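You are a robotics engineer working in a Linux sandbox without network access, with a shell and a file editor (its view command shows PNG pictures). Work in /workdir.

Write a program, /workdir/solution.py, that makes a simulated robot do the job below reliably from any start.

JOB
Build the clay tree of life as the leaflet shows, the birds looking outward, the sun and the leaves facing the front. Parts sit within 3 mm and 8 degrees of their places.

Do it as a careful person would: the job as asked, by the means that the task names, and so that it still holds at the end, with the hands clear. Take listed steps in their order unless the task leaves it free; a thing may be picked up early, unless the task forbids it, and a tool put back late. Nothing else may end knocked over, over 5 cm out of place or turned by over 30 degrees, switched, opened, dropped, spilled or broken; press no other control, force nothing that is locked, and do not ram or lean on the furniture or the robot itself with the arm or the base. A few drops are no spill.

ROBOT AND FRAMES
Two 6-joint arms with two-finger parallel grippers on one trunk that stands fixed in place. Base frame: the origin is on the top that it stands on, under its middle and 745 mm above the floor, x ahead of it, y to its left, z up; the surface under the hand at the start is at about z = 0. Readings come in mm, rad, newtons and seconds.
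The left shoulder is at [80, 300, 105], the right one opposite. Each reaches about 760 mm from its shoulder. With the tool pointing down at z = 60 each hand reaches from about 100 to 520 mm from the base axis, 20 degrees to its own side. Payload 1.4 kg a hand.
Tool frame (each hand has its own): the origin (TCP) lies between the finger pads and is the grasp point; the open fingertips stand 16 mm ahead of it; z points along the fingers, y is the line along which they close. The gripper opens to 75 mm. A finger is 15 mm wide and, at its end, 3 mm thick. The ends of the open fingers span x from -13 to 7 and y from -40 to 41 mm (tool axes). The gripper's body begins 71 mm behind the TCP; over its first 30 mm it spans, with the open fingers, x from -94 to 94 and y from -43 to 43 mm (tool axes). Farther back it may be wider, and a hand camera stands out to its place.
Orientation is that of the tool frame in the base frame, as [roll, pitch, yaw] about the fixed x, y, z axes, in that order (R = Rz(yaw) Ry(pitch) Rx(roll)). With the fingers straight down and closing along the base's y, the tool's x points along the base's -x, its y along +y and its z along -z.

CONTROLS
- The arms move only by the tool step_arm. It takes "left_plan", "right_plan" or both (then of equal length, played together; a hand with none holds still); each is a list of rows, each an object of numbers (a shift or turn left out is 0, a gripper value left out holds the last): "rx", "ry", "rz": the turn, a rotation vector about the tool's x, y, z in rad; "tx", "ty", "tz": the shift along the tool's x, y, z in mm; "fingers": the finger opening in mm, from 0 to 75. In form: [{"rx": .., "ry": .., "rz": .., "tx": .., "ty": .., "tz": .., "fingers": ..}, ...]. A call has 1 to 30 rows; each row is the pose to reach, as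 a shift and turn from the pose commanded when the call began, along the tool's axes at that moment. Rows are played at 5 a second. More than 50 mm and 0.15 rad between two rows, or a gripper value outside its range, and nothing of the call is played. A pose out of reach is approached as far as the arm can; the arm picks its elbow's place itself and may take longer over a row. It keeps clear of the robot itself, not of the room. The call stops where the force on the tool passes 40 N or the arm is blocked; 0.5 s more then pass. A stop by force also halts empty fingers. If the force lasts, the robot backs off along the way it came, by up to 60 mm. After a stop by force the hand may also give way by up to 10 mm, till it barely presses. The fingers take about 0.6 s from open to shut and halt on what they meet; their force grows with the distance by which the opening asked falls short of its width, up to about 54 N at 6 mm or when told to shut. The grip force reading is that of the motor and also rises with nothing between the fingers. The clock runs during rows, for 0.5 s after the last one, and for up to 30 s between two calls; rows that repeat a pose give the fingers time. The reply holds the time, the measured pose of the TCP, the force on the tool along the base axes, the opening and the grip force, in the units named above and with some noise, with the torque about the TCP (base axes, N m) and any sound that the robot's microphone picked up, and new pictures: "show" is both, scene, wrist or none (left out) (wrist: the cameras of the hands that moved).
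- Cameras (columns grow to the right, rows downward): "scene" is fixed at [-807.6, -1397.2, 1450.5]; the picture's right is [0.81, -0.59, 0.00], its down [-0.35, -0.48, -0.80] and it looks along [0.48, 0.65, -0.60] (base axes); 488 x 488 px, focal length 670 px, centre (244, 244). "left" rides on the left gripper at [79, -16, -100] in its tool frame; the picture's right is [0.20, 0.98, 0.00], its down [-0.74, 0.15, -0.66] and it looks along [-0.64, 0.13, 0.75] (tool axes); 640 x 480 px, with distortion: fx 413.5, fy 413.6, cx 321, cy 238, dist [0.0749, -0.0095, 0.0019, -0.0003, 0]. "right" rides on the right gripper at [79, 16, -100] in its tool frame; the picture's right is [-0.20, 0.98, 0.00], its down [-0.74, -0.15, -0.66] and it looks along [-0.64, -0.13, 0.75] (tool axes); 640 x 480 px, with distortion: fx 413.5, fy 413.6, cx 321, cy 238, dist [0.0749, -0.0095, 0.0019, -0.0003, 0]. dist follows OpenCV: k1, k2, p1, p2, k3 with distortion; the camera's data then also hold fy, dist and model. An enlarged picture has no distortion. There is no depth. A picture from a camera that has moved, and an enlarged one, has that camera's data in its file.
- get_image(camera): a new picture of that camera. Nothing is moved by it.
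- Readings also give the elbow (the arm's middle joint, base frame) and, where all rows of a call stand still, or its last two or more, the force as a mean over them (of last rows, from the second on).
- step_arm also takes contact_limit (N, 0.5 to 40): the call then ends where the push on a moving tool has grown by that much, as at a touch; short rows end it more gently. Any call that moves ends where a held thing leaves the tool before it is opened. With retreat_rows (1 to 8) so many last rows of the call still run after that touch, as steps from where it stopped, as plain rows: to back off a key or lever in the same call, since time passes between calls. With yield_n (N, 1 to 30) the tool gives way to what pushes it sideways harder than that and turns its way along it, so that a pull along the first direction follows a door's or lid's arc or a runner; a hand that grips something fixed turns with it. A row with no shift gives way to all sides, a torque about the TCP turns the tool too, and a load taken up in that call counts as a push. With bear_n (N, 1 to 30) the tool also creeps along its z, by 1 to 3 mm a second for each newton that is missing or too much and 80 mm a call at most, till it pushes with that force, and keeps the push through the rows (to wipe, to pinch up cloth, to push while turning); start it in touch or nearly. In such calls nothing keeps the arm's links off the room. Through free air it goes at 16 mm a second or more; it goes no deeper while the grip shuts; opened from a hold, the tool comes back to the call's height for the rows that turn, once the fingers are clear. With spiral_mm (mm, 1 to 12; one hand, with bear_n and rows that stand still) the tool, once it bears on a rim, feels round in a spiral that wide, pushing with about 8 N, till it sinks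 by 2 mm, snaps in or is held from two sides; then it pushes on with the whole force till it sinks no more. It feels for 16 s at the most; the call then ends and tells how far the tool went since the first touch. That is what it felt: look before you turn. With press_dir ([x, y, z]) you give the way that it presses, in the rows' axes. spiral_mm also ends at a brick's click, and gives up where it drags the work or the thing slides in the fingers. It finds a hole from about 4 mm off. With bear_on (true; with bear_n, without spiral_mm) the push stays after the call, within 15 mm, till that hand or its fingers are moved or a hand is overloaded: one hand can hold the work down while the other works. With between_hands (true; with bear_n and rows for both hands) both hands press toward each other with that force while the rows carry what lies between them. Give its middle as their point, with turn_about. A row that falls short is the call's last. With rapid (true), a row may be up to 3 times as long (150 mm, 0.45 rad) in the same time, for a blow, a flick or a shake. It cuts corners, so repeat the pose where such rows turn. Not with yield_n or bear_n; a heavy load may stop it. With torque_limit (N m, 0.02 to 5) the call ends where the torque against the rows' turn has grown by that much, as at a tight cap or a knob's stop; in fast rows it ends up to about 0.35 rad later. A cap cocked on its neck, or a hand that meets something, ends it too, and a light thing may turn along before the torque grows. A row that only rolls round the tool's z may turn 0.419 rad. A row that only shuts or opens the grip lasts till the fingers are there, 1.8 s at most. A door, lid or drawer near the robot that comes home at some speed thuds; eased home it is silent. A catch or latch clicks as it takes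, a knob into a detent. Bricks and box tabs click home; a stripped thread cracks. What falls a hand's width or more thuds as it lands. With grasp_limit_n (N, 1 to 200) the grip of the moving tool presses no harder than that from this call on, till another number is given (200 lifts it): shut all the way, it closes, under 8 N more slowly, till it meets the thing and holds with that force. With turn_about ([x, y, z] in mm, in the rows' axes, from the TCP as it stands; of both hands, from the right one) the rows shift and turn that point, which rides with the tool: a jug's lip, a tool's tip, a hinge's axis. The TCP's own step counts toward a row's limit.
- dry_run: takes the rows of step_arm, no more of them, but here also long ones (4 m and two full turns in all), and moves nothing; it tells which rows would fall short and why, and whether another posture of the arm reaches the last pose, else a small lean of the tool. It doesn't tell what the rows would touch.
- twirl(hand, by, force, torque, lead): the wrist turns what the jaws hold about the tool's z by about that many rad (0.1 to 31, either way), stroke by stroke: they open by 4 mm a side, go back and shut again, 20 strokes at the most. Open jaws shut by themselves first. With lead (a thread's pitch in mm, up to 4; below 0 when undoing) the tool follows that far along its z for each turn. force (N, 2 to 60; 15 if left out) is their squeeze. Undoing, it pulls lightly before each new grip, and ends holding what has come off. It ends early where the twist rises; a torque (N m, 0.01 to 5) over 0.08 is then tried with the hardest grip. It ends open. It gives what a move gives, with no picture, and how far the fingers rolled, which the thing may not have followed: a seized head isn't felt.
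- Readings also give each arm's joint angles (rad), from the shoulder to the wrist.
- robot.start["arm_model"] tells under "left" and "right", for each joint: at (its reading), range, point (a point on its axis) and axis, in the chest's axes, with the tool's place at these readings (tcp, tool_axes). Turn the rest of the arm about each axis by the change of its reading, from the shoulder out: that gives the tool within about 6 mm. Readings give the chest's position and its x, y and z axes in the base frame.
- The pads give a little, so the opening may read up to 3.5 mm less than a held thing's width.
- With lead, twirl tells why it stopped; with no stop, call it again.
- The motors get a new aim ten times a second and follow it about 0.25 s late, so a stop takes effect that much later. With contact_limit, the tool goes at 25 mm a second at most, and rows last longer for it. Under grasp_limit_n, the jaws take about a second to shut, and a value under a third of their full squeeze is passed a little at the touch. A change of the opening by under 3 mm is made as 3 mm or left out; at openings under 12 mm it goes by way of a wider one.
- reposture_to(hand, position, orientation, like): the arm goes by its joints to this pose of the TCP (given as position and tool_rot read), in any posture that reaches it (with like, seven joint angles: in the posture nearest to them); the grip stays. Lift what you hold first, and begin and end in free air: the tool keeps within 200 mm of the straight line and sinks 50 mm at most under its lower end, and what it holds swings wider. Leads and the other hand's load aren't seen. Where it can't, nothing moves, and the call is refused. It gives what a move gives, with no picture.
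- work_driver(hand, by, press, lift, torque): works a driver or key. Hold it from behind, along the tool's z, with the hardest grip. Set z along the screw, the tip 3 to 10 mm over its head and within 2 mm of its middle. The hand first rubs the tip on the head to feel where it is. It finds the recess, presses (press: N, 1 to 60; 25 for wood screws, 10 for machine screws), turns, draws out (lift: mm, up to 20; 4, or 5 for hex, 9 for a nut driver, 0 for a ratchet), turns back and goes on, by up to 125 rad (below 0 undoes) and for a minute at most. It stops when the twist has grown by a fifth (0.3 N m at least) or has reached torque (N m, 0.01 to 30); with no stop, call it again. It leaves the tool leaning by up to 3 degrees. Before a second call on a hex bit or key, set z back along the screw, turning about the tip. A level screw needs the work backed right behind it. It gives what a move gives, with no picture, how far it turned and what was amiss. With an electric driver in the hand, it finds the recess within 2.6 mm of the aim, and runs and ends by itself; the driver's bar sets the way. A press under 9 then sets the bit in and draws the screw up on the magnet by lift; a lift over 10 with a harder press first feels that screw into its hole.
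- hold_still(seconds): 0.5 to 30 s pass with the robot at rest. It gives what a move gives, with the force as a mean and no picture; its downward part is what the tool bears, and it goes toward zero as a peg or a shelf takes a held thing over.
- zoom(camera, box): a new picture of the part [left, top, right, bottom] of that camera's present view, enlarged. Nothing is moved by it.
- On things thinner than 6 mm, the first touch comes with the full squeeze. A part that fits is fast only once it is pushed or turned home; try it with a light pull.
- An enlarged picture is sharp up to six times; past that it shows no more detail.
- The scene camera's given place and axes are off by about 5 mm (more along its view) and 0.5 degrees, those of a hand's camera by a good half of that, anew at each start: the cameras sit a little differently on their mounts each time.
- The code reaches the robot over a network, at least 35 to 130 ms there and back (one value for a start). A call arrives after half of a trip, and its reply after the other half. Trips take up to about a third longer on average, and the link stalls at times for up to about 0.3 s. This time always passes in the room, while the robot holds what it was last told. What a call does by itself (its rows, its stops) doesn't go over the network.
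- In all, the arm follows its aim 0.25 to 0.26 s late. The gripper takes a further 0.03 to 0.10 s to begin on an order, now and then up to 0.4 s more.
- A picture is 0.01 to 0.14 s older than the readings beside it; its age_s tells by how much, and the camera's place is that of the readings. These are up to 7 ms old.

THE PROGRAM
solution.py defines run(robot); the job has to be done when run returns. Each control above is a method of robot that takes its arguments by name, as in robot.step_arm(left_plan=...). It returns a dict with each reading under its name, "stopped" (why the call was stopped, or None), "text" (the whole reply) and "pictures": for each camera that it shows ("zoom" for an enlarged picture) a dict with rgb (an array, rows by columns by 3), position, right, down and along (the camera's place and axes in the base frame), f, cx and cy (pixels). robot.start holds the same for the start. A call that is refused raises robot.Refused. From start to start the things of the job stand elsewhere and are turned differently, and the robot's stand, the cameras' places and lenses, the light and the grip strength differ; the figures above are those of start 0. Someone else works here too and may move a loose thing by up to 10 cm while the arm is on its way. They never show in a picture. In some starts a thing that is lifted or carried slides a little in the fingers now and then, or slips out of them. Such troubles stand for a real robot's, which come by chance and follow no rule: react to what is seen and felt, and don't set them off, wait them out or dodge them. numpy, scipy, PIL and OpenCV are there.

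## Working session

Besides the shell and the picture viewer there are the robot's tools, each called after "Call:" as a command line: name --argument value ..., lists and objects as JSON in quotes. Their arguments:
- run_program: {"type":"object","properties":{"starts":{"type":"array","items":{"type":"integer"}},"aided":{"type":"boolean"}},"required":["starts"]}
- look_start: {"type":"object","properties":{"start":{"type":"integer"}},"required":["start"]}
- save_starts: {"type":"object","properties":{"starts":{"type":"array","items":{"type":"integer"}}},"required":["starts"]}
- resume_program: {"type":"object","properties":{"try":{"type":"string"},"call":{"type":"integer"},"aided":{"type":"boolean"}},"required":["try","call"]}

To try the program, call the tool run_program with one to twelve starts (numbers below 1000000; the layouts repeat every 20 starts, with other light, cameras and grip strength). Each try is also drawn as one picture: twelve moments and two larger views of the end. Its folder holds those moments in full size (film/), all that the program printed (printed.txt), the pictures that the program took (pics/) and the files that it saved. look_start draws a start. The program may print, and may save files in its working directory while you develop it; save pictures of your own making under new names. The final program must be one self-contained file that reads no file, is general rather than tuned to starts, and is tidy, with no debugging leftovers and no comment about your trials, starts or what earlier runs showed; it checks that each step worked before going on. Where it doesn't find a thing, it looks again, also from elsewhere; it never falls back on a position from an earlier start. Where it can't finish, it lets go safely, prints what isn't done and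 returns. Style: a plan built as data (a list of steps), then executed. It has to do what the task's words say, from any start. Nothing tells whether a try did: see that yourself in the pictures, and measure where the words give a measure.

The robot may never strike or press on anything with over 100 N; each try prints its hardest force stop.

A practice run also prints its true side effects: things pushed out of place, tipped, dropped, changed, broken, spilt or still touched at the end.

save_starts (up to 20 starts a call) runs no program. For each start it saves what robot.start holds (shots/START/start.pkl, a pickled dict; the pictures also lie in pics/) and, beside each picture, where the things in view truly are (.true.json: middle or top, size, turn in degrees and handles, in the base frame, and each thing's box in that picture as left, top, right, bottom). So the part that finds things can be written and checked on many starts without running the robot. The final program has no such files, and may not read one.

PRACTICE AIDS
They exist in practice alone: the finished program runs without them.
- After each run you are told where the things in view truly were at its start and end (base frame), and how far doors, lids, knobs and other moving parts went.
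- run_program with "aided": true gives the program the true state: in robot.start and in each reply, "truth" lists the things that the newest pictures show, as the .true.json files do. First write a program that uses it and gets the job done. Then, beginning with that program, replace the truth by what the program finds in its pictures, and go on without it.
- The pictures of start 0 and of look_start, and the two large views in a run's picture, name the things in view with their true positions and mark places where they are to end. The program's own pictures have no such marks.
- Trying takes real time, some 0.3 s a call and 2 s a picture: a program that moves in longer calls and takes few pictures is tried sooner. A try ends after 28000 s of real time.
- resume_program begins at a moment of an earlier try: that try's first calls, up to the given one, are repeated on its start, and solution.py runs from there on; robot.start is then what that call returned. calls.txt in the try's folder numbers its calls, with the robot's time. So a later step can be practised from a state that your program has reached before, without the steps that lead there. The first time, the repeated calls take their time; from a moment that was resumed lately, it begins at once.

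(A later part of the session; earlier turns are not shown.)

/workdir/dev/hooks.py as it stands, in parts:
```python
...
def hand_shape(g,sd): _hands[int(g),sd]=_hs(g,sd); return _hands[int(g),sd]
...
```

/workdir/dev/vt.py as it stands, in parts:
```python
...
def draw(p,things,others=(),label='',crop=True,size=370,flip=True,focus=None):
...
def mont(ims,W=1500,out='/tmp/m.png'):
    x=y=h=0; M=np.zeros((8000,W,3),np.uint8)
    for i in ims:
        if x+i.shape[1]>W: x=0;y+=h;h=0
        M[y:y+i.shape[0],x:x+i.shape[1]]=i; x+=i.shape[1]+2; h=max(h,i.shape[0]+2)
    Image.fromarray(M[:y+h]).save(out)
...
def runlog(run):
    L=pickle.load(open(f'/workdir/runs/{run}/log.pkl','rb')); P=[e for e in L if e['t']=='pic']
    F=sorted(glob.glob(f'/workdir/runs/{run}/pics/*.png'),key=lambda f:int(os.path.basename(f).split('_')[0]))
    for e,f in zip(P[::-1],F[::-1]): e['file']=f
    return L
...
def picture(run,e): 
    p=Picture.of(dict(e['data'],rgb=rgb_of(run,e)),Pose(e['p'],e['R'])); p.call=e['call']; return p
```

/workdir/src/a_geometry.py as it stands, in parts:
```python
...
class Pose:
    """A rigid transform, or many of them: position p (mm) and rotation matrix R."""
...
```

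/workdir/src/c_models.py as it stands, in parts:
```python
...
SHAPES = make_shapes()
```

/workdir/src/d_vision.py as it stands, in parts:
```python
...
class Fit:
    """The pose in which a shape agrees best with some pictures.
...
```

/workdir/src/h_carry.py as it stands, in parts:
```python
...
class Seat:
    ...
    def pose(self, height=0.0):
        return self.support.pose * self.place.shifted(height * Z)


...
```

```bash
cd /workdir && cat runs/012_start0/log.txt | cut -c1-190
```

```text
[57]   found trunk [330.6 95.6 -0. ] yaw 0.08 tilt 0.00
[57]   found pear [330.9 405.2 15.6] yaw -0.01 tilt 0.90
[57]   found apple [330.8 -283.4  15.8] yaw 0.21 tilt 1.21
[57]   found long bough [461. 315.9 -0.6] yaw -0.17 tilt 0.29
[57]   found leaf [331.5 289.1 16.6] yaw 171.13 tilt 2.18
[57]   found leaf [246. -282.5  16.2] yaw 178.49 tilt 1.75
[57]   found pink flower [330.5 -167.4  19.8] yaw 0.03 tilt 0.97
[57]   found pink flower [246.2 348.1 17.9] yaw -0.05 tilt 0.59
[57]   found holder [330.7 -225.3  16.3] yaw -0.04 tilt 0.65
[57]   found holder [245.9 288.7 16.4] yaw 0.00 tilt 0.62
[57]   found bead [331. 462.1  0.3] yaw 0.08 tilt 0.28
[57]   found short bough [460.5 -259.3  0.1] yaw 179.96 tilt 0.17
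[57]   found sun [330.6 -341.2  -0. ] yaw -0.22 tilt 0.99
[57]   found yellow flower [245.5 -167.3  19.7] yaw 0.01 tilt 0.56
[57]   found yellow flower [246.5 407.  17.3] yaw -0.07 tilt 0.65
[57]   found bird [245.3 -224.5  15.7] yaw 0.62 tilt 0.25
[57]   found bird [332.1 348.1 15.6] yaw 0.58 tilt 1.05
[57]   found candle [246.1 -340.6  0.6] yaw -0.11 tilt 0.75
[57]   found candle [245.9 460.5  1.2] yaw 0.17 tilt 0.37
[57] area [[228.8 -394.6]
 [494.6 582.7]]
[57] STATE 0 call 57 real 193
[57] STEP pear
[57] TAKE pear [330.9 405.2 15.6] left yaw 90 -> 75 pitch 0 cost 4.79
[59]  fit#72 pear 0.55 d [3.5 0.9 0.1] [-0.7 0.1 0.6]
[60]   inch left off [-1.2 -0.5 0.1] deg 0.25 F [0.3 -0.9 -0.1]
[61]   inch left off [-0.7 -0.2 -0.8] deg 0.46 F [0.6 0.3 -0.3]
[62]   fingers 0 gap 23.10 force 16.50
[63]   inch left off [-0.6 0.6 -0.8] deg 0.23 F [-0.1 0.3 -0.1]
[64]  fit#74 pear 0.56 d [0.4 -0.8 1.2] [0.7 -0.2 0. ]
[67]  watcher at [-260.  -43.3 101.4] own [-4.7 -78.2 147.6]
[68]  fit#76 trunk 0.71 d [4.1 -2.5 3.5] [-0.1 0.1 -0.1]
[69]  fit#78 trunk 0.53 d [2.6 -3.4 0.4] [-0.2 0. -0.2]
[69]  fit#79 pear 0.48/0.66 d [0.4 -1.3 2.1] [-0.2 -0.8 -0.8]
[69]  SIGHT xy [-4.5 2.1] over 12.97 lean [-1.2 -0.7] yaw -15.91 offset [-4.1 2.5 -3.5] gap 23.10
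[70]   inch left off [-1.5 0.4 -1.4] deg 0.34 F [-1.9 0.6 -0.7]
[71]   inch left off [-0.8 0.5 -1.5] deg 0.22 F [-0.4 0.6 -0.7]
[72]   inch left off [0.3 -0.1 0.2] deg 0.07 F [-0.5 -0.8 -0.3]
[73]  fit#81 trunk 0.69 d [3.9 -2.4 2.6] [-0.2 0.4 -0.1]
[74]  fit#83 trunk 0.52 d [2.5 -3.2 0.4] [-0.2 0. -0.2]
[74]  fit#84 pear 0.48/0.64 d [-0.  0.4 -0.6] [-0.  0. -0.6]
[74]  SIGHT xy [0.2 1.1] over 4.65 lean [-0.1 -0.1] yaw -16.63 offset [-3.9 2.4 -2.6] gap 23.10
[75]   inch left off [0.5 0.2 -0.1] deg 0.14 F [0.8 -0.6 0.3]
[76]  fit#86 trunk 0.70 d [4. -1.9 2.8] [-0.2 0.4 -0.1]
[77]  fit#88 trunk 0.52 d [2.5 -3.2 0.3] [-0.2 0. -0.2]
[77]  fit#89 pear 0.49/0.64 d [-0. -0. 0.] [0.1 -0.  0.2]
[77]  SIGHT xy [-0.1 0.8] over 3.92 lean [-0.1 -0.2] yaw -16.46 offset [-4.  1.9 -2.8] gap 22.90
[78]   inch left off [1. -0.2 0.6] deg 0.13 F [-0.2 -0.3 -0.2]
[79]   inch left off [-0.3 -0.3 -0.5] deg 0.27 F [-1.4 0. -0.2]
[80]  fit#91 trunk 0.67 d [4.3 -1.9 2.3] [-0.2 0.4 -0.1]
[81]  fit#93 trunk 0.52 d [2.6 -3.1 0.4] [-0.2 0. -0.1]
[81]  fit#94 pear 0.49/0.64 d [0.1 0. -0.1] [-0.  0.1 -0.7]
[81]  SIGHT xy [-0.6 0.5] over 3.74 lean [0.2 -0.1] yaw -17.20 offset [-4.3 1.9 -2.3] gap 22.90
[82]   inch left off [-0.1 -0. -0.1] deg 0.05 F [0.7 -1. -0.2]
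[83]  fit#96 trunk 0.66 d [3.9 -2.  3.1] [-0.2 0.4 -0.1]
[84]  fit#98 trunk 0.53 d [0.7 -3.5 1.4] [-0.2 0. -0.2]
[84]  fit#99 pear 0.49/0.56 d [-0.1 0.1 -0.1] [-0.  0.1 0.1]
[84]  SIGHT xy [-0.3 1.1] over 3.06 lean [-0. -0.1] yaw -17.17 offset [-3.9 2. -3.1] gap 22.90
[85]   inch left off [0.1 0.6 -0.9] deg 0.10 F [1.1 0.2 -0.5]
[86]   inch left off [0.4 0.2 -0.3] deg 0.18 F [0.8 0.3 -0.3]
[87]  fit#101 trunk 0.69 d [4. -2.3 2.4] [-0.3 0.4 -0.2]
[88]  fit#103 trunk 0.52 d [2.5 -3.  0.4] [-0.2 -0. -0.2]
[88]  fit#104 pear 0.49/0.62 d [-0. -0.1 0.2] [0.1 0. -0. ]
[88]  SIGHT xy [-0.  1.1] over 4.39 lean [-0.1 -0.3] yaw -17.16 offset [-4.  2.3 -2.4] gap 22.90
[89]   inch left off [0.1 -0.2 0.7] deg 0.21 F [0.9 -0.2 -0.7]
[90]   inch left off [-0.2 -0.3 0. ] deg 0.21 F [0.4 -0.6 -0.1]
[91]  fit#106 trunk 0.65 d [3.6 -2.3 2.5] [-0.2 0.3 -0.2]
[92]  fit#108 trunk 0.55 d [-0. -3.7 1.6] [-0.2 0. -0.2]
[92]  fit#109 pear 0.56/0.55 d [-0.2 0.4 -1. ] [-0.1 0.5 1.7]
[92]  SIGHT xy [-0.7 0.8] over 2.94 lean [0.5 0. ] yaw -15.72 offset [-3.6 2.3 -2.5] gap 22.90
[93]   inch left off [0.5 -0.1 0.7] deg 0.19 F [1.1 0.3 -0.6]
[94]  fit#111 trunk 0.61 d [3.1 -4.2 -2.6] [-0. -0. -0.1]
[95]  fit#113 trunk 0.52 d [-0.8 -3.8 2. ] [-0.2 0. -0.2]
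[95]  fit#114 pear 0.28/0.21 d [-0.  0.6 -2.8] [1.2 0.1 -0.4]
[95]  SIGHT xy [0.6 3.2] over -3.38 lean [-0. -1.2] yaw -16.13 offset [-3.1 4.2 2.6] gap 22.90
[96]   inch left off [-0.6 -0.1 -0.8] deg 0.24 F [-1.2 -0.1 0. ]
[97]  fit#116 trunk 0.67 d [3.6 -2.6 3.1] [-0.3 0.4 -0.2]
[98]  fit#118 trunk 0.53 d [2.2 -3.  0.4] [-0.2 -0. -0.1]
[98]  fit#119 pear 0.46/0.58 d [0.3 -1.2 4.5] [-0.7 -0.8 -1.1]
[98]  SIGHT xy [-1.4 -1.8] over 10.52 lean [-0.8 0.5] yaw -17.10 offset [-3.6 2.6 -3.1] gap 22.90
[99]   inch left off [-0.2 0.  0.3] deg 0.21 F [0.7 -0.2 -0.2]
[100]  fit#121 trunk 0.64 d [3.7 -2.2 2. ] [-0.1 0.2 -0.1]
[101]  fit#123 trunk 0.53 d [2.1 -3.  0.6] [-0.2 -0. -0.2]
[101]  fit#124 pear 0.55/0.66 d [-0.2 0.6 -1.4] [-0.4 0.6 0.7]
[101]  SIGHT xy [-1.  0.8] over 3.75 lean [0.6 0.4] yaw -16.29 offset [-3.7 2.2 -2. ] gap 22.90
[102]   inch left off [0.4 1.2 -0.5] deg 0.29 F [0.1 0.4 -0.2]
[103]   inch left off [-0.3 0.1 -1. ] deg 0.06 F [0.4 0.1 -1.1]
[104]   inch left off [-0.  0.1 -0.5] deg 0.13 F [-0.1 0.4 -1. ]
[105]  fit#126 trunk 0.65 d [3.6 -2.6 2. ] [-0.2 0.3 -0.1]
[106]  fit#128 trunk 0.52 d [2.1 -3.1 0.6] [-0.2 0. -0.1]
[106]  fit#129 pear 0.53/0.64 d [0.1 -0.1 0.3] [0.2 -0.1 -0.1]
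[106]  SIGHT xy [-0.3 1.2] over 3.72 lean [-0.2 -0.4] yaw -16.53 offset [-3.6 2.6 -2. ] gap 22.90
[107]   inch left off [-0.4 -0.2 0.2] deg 0.16 F [0.8 0.1 -0.9]
[108]  fit#131 trunk 0.67 d [3.5 -2.8 3.3] [-0.1 0.2 -0.2]
[109]  fit#133 trunk 0.53 d [2.1 -3.1 0.6] [-0.2 0. -0.1]
[109]  fit#134 pear 0.46/0.57 d [0. -0.5 1.1] [0.2 -0.2 -1.1]
[109]  SIGHT xy [-0.9 0.3] over 3.86 lean [-0.2 -0.4] yaw -17.81 offset [-3.5 2.8 -3.3] gap 22.90
[110]   inch left off [-0.8 0. -0.3] deg 0.09 F [0.2 -0.3 -0.5]
[111]   inch left off [-0.5 -0.4 0.3] deg 0.19 F [-0.2 -0.3 -0.5]
[112]  fit#136 trunk 0.66 d [3.6 -2.3 2.5] [-0.2 0.3 -0.2]
[113]  fit#138 trunk 0.52 d [2.1 -3.  0.6] [-0.2 -0. -0.1]
[113]  fit#139 pear 0.50/0.66 d [0.  0.3 -0.7] [-0.2 0. -1.2]
[113]  SIGHT xy [-1.  0.2] over 4.45 lean [-0.  0.1] yaw -19.30 offset [-3.6 2.3 -2.5] gap 22.90
[114]   inch left off [0.7 -0.7 0.6] deg 0.27 F [0.8 -0.6 0. ]
[115]   inch left off [0. -0.3 0. ] deg 0.07 F [-0.4 -1. -0.7]
[116]  fit#141 trunk 0.68 d [3.6 -2.8 2.8] [-0.3 0.4 -0.2]
[117]  fit#143 trunk 0.53 d [2. -3.  0.6] [-0.2 0. -0.1]
[117]  fit#144 pear 0.50/0.67 d [-0. -0.  0.1] [0.1 0.1 -0.9]
[117]  SIGHT xy [-0.6 0.9] over 3.54 lean [-0. -0.1] yaw -20.19 offset [-3.6 2.8 -2.8] gap 22.90
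[118]   inch left off [-0.1 0.2 -0.5] deg 0.21 F [-0.7 -1.5 -1.1]
[119]  fit#146 trunk 0.64 d [3.9 -2.1 2.5] [-0.2 0.3 -0.1]
[120]  fit#148 trunk 0.53 d [1.9 -3.  0.6] [-0.2 0. -0.1]
[120]  fit#149 pear 0.50/0.67 d [0.  0. -0.1] [-0.2 -0. -0.4]
[120]  SIGHT xy [-0.7 0.4] over 3.52 lean [0. -0.1] yaw -20.68 offset [-3.9 2.1 -2.5] gap 22.90
[121]   inch left off [0.9 -0.2 0.3] deg 0.39 F [1.3 0.2 -0.6]
[122]  fit#151 trunk 0.61 d [3.2 -3.7 -4.1] [-0.  0. -0.1]
[123]  fit#153 trunk 0.52 d [2.2 -2.9 0.4] [-0.2 -0. -0.1]
[123]  fit#154 pear 0.41/0.29 d [-0.3 -0.7 -1.8] [-4.1 0.7 -1.5]
[123]  SIGHT xy [1. 1.5] over -1.33 lean [0.5 4.1] yaw -22.12 offset [-3.2 3.7 4.1] gap 22.90
[124]   inch left off [1.1 -0.1 0.6] deg 0.37 F [-0.8 -0.4 -0.2]
[125]  fit#156 trunk 0.67 d [3.4 -2.6 2.4] [-0.1 0.2 -0.2]
[126]  fit#158 trunk 0.53 d [2.4 -2.9 0.4] [-0.1 -0. -0.1]
[126]  fit#159 pear 0.54/0.68 d [0.3 0.6 1.9] [4.3 -0.8 0.3]
[126]  SIGHT xy [0.9 0. ] over 8.41 lean [-1. -4.2] yaw -21.92 offset [-3.4 2.6 -2.4] gap 22.90
[127]   inch left off [0.5 -0.1 0.5] deg 0.20 F [1.5 1.6 -1.1]
[128]  fit#161 trunk 0.65 d [3.2 -3.1 2.4] [-0.1 0.1 -0.2]
[129]  fit#163 trunk 0.52 d [2.2 -3.  0.5] [-0.2 -0. -0.1]
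[129]  fit#164 pear 0.54/0.67 d [0. -0.1 -0.1] [-0. -0.4 -1.1]
[129]  SIGHT xy [0.6 1.3] over 4.43 lean [-0.6 -0.2] yaw -23.07 offset [-3.2 3.1 -2.4] gap 22.90
[130]   inch left off [0.4 -0.1 0. ] deg 0.15 F [1.1 -0.7 0.5]
[131]  fit#166 trunk 0.69 d [3.7 -2.7 2.3] [-0.2 0.4 -0.2]
[132]  fit#168 trunk 0.52 d [1.9 -2.9 0.5] [-0.2 -0. -0.1]
[132]  fit#169 pear 0.51/0.67 d [0.  0.1 -0.1] [0.3 -0.2 -1. ]
[132]  SIGHT xy [-0.3 0.6] over 3.54 lean [-0.4 -0.3] yaw -24.15 offset [-3.7 2.7 -2.3] gap 22.90
[133]   inch left off [0.1 -0.2 -0.1] deg 0.03 F [0.4 -0.9 -0.1]
[134]  fit#171 trunk 0.67 d [4.1 -3.  3.9] [-0.  0.1 -0. ]
[135]  fit#173 trunk 0.53 d [2.1 -2.9 0.5] [-0.1 -0. -0.1]
[135]  fit#174 pear 0.45/0.52 d [-0.3 -0.7 1.4] [0.1 0.7 -1.1]
[135]  SIGHT xy [-1.1 0.1] over 3.32 lean [0.6 -0.2] yaw -25.34 offset [-4.1 3. -3.9] gap 22.90
[136]   inch left off [-0.6 0.2 0. ] deg 0.23 F [0.7 0.5 0.3]
[137]  fit#176 trunk 0.67 d [3.8 -2.7 2.5] [-0.1 0.2 -0.1]
[138]  fit#178 trunk 0.53 d [1.9 -2.9 0.6] [-0.2 -0. -0.1]
[138]  fit#179 pear 0.57/0.65 d [0.2 0.5 -1.3] [-0.1 -0.3 -0.2]
[138]  SIGHT xy [-0.3 1.3] over 3.96 lean [-0.2 -0.1] yaw -25.62 offset [-3.8 2.7 -2.5] gap 22.90
[139]   inch left off [-0.4 0.5 -0.5] deg 0.13 F [0.5 0.2 -0.8]
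[140]   inch left off [0.9 -0.4 0.7] deg 0.20 F [1.3 -0.3 -0.5]
[141]   inch left off [0.6 0.6 -0.1] deg 0.05 F [1. -0.3 -0.7]
[142]   inch left off [-0.5 0.1 0.1] deg 0.16 F [-0.1 0.4 -1.5]
[143]  fit#181 trunk 0.64 d [3.7 -2.1 2.5] [-0.1 0.2 -0.1]
[144]  fit#183 trunk 0.53 d [2. -2.7 0.3] [-0.2 -0. -0.1]
[144]  fit#184 pear 0.53/0.67 d [0. -0.  0.1] [-0.2 0.2 0.2]
[144]  SIGHT xy [-1.  0.4] over 4.20 lean [0.2 0.1] yaw -25.60 offset [-3.7 2.1 -2.5] gap 22.90
[145]   inch left off [0.6 0.5 1.2] deg 0.10 F [2.5 -0.4 1. ]
[146]   inch left off [-1.1 0.9 -0.7] deg 0.18 F [0.6 0.6 -1.2]
[147]   inch left off [-0.3 -0.1 -0.1] deg 0.12 F [0.8 0. -0.2]
[148]  fit#186 trunk 0.66 d [3.8 -2.9 2.7] [-0.1 0.1 -0.1]
[149]  fit#188 trunk 0.53 d [1.9 -2.6 0.3] [-0.2 -0. -0.1]
[149]  fit#189 pear 0.54/0.63 d [-0.1 -0.1 0.2] [-0.  0.1 -0.2]
[149]  SIGHT xy [-0.7 1.1] over 3.67 lean [0.1 -0.2] yaw -25.85 offset [-3.8 2.9 -2.7] gap 22.90
[150]   inch left off [0.7 -1.1 -0.4] deg 0.15 F [1.3 0.5 -0.9]
[151]  fit#191 trunk 0.60 d [3.3 -4.1 -1.5] [-0.  0. -0.2]
[152]  fit#193 trunk 0.53 d [-1.3 -3.5 2. ] [-0.3 0. -0.2]
[152]  fit#194 pear 0.48/0.28 d [-0.3 -0.2 -1.5] [-2.6 0.8 -1.2]
[152]  SIGHT xy [0.5 0.6] over -4.26 lean [0.8 2.6] yaw -27.11 offset [-3.3 4.1 1.5] gap 22.90
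[153]   inch left off [1.2 -0.1 -0.4] deg 0.17 F [0.3 0.1 -1.3]
[154]   fingers 38.00 gap 38.00 force 0.00
[155]   inch left off [0.3 -1. -0.1] deg 0.15 F [0.7 -0.6 0.4]
[155] STATE 1 call 155 real 606
```

```bash
cd /workdir && cat > dev/fits.py <<'E'
# fits.py RUN SIZE idx... : draw logged fits
from vt import *
def shape_of(n): return SHAPES[n] if isinstance(n,str) else hand_shape(n[1],n[2])
def load_fit(L,run,i):
    e=L[i]; pics=[]
    for call,cam,hands in e['pics']:
        pe=[x for x in L if x['t']=='pic' and x['call']==call][0]; p=picture(run,pe); p.camera=Pose(*cam); p.hands=[(shape_of(n),Pose(*q)) for n,q in hands]; pics.append(p)
    return e,pics,shape_of(e['kind']),[(shape_of(n),Pose(*q)) for n,q in e['others'] if n]
if __name__=='__main__':
    run=sys.argv[1]; L=runlog(run); ims=[]
    for a in sys.argv[3:]:
        e,pics,S,others=load_fit(L,run,int(a.rstrip('wr')))
        if 'r' in a:
            f=Fit(pics,S,Pose(*e['guess']),e['spread'],others,e['search'],e['focus']); e=dict(e,pose=(f.pose.p,f.pose.R),scores=f.scores)
        for p,s in zip(pics,e['scores']): ims.append(draw(p,[(S,Pose(*e['pose']))],others,f"{a} {s:.2f}",crop='w' not in a,size=int(sys.argv[2]),focus=e['focus']))
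    mont(ims,1520)
E
python3 dev/fits.py 012_start0 500 72w 74w 86w 88w 89w 154w 191w
```

```text
(no output)
```

View /tmp/m.png

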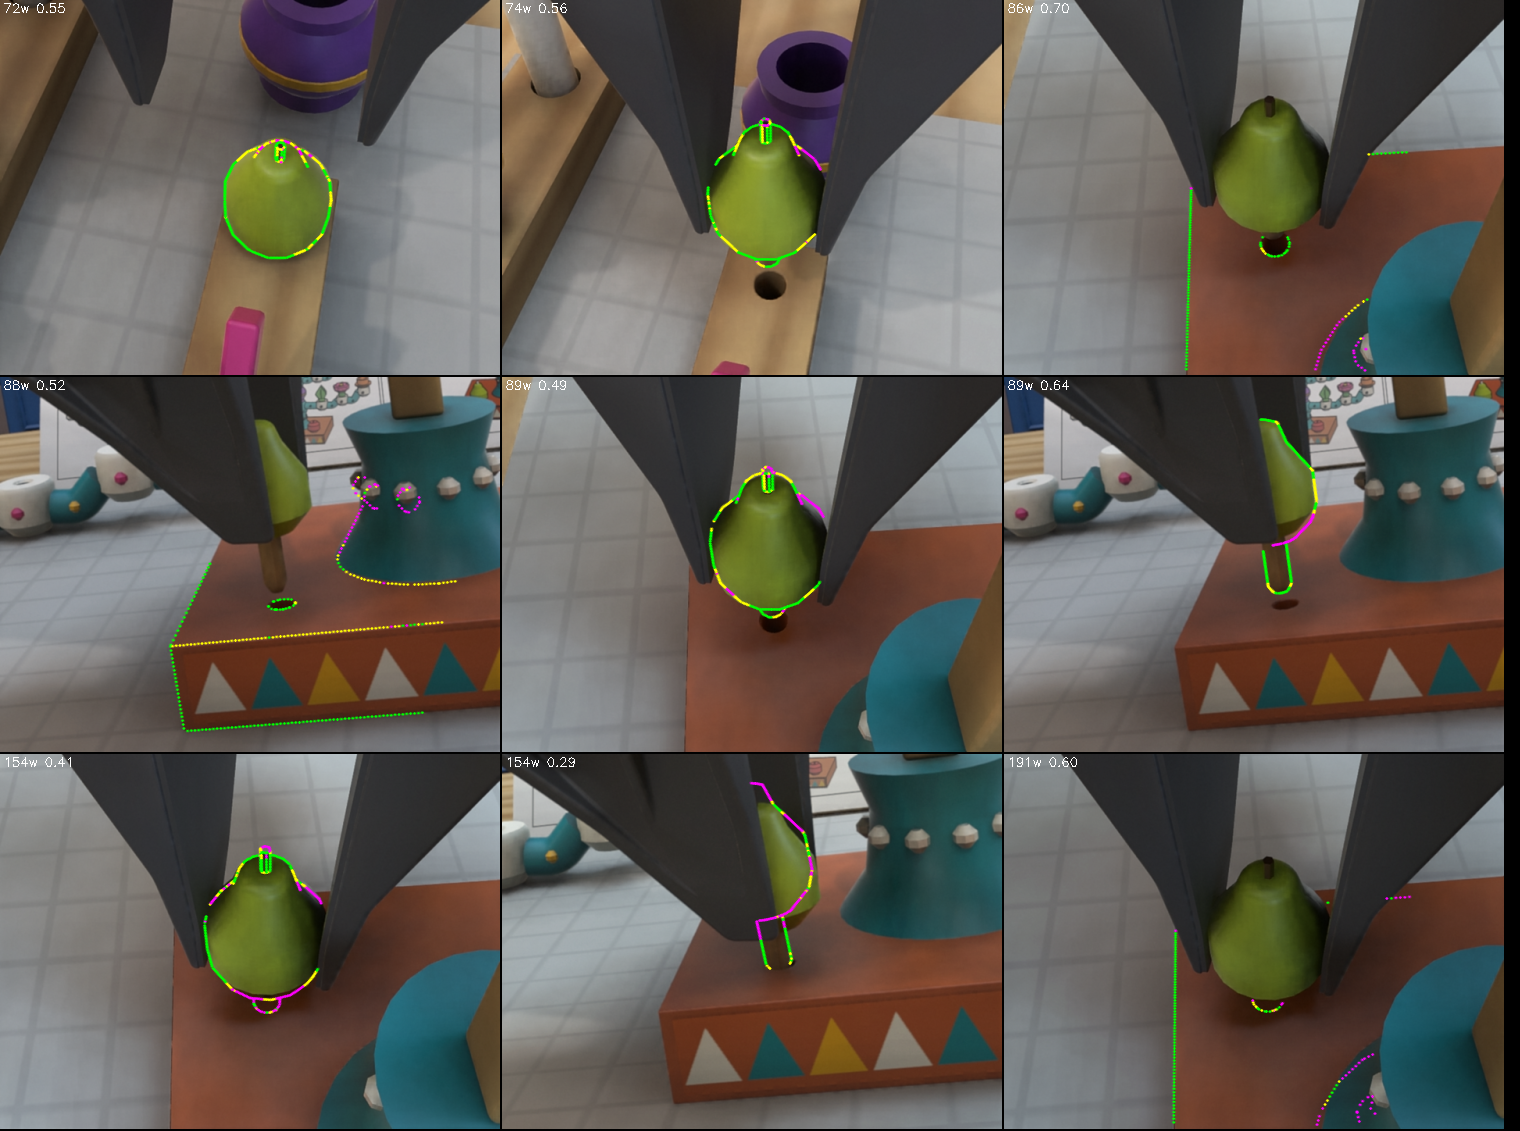

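```bash
cd /workdir; wc -l src/* dev/*; ls runs
```

```text
   112 src/a_geometry.py
   130 src/b_mesh.py
    94 src/c_models.py
   262 src/d_vision.py
    65 src/d_zgrid.py
   302 src/e_arm.py
   180 src/f_room.py
    51 src/g_plan.py
   116 src/h_carry.py
   186 src/i_find.py
   136 src/j_work.py
    53 src/k_job.py
    24 dev/base.py
     5 dev/build.sh
    25 dev/fake.py
    16 dev/fits.py
     3 dev/go.sh
    60 dev/grid.py
    74 dev/hooks.py
    39 dev/kcal.py
    33 dev/kcal2.py
    49 dev/kin.py
    78 dev/lib0.py
   126 dev/lib1.py
    15 dev/mont.py
    44 dev/poses.py
    28 dev/rect.py
    40 dev/refine.py
    16 dev/show.py
     7 dev/stub.py
    10 dev/t1.py
    28 dev/t_find.py
    18 dev/t_plan.py
    39 dev/vt.py
     8 dev/why.py
    18 dev/x_back.py
    13 dev/x_go.py
    23 dev/x_survey.py
  2526 total
002_start1
003_start0
004_start4
005_start0
005_start1
006_start0
006_start1
006_start2
007_start17
008_start3
009_start3
010_start10
010_start5
011_start5
012_start0
```

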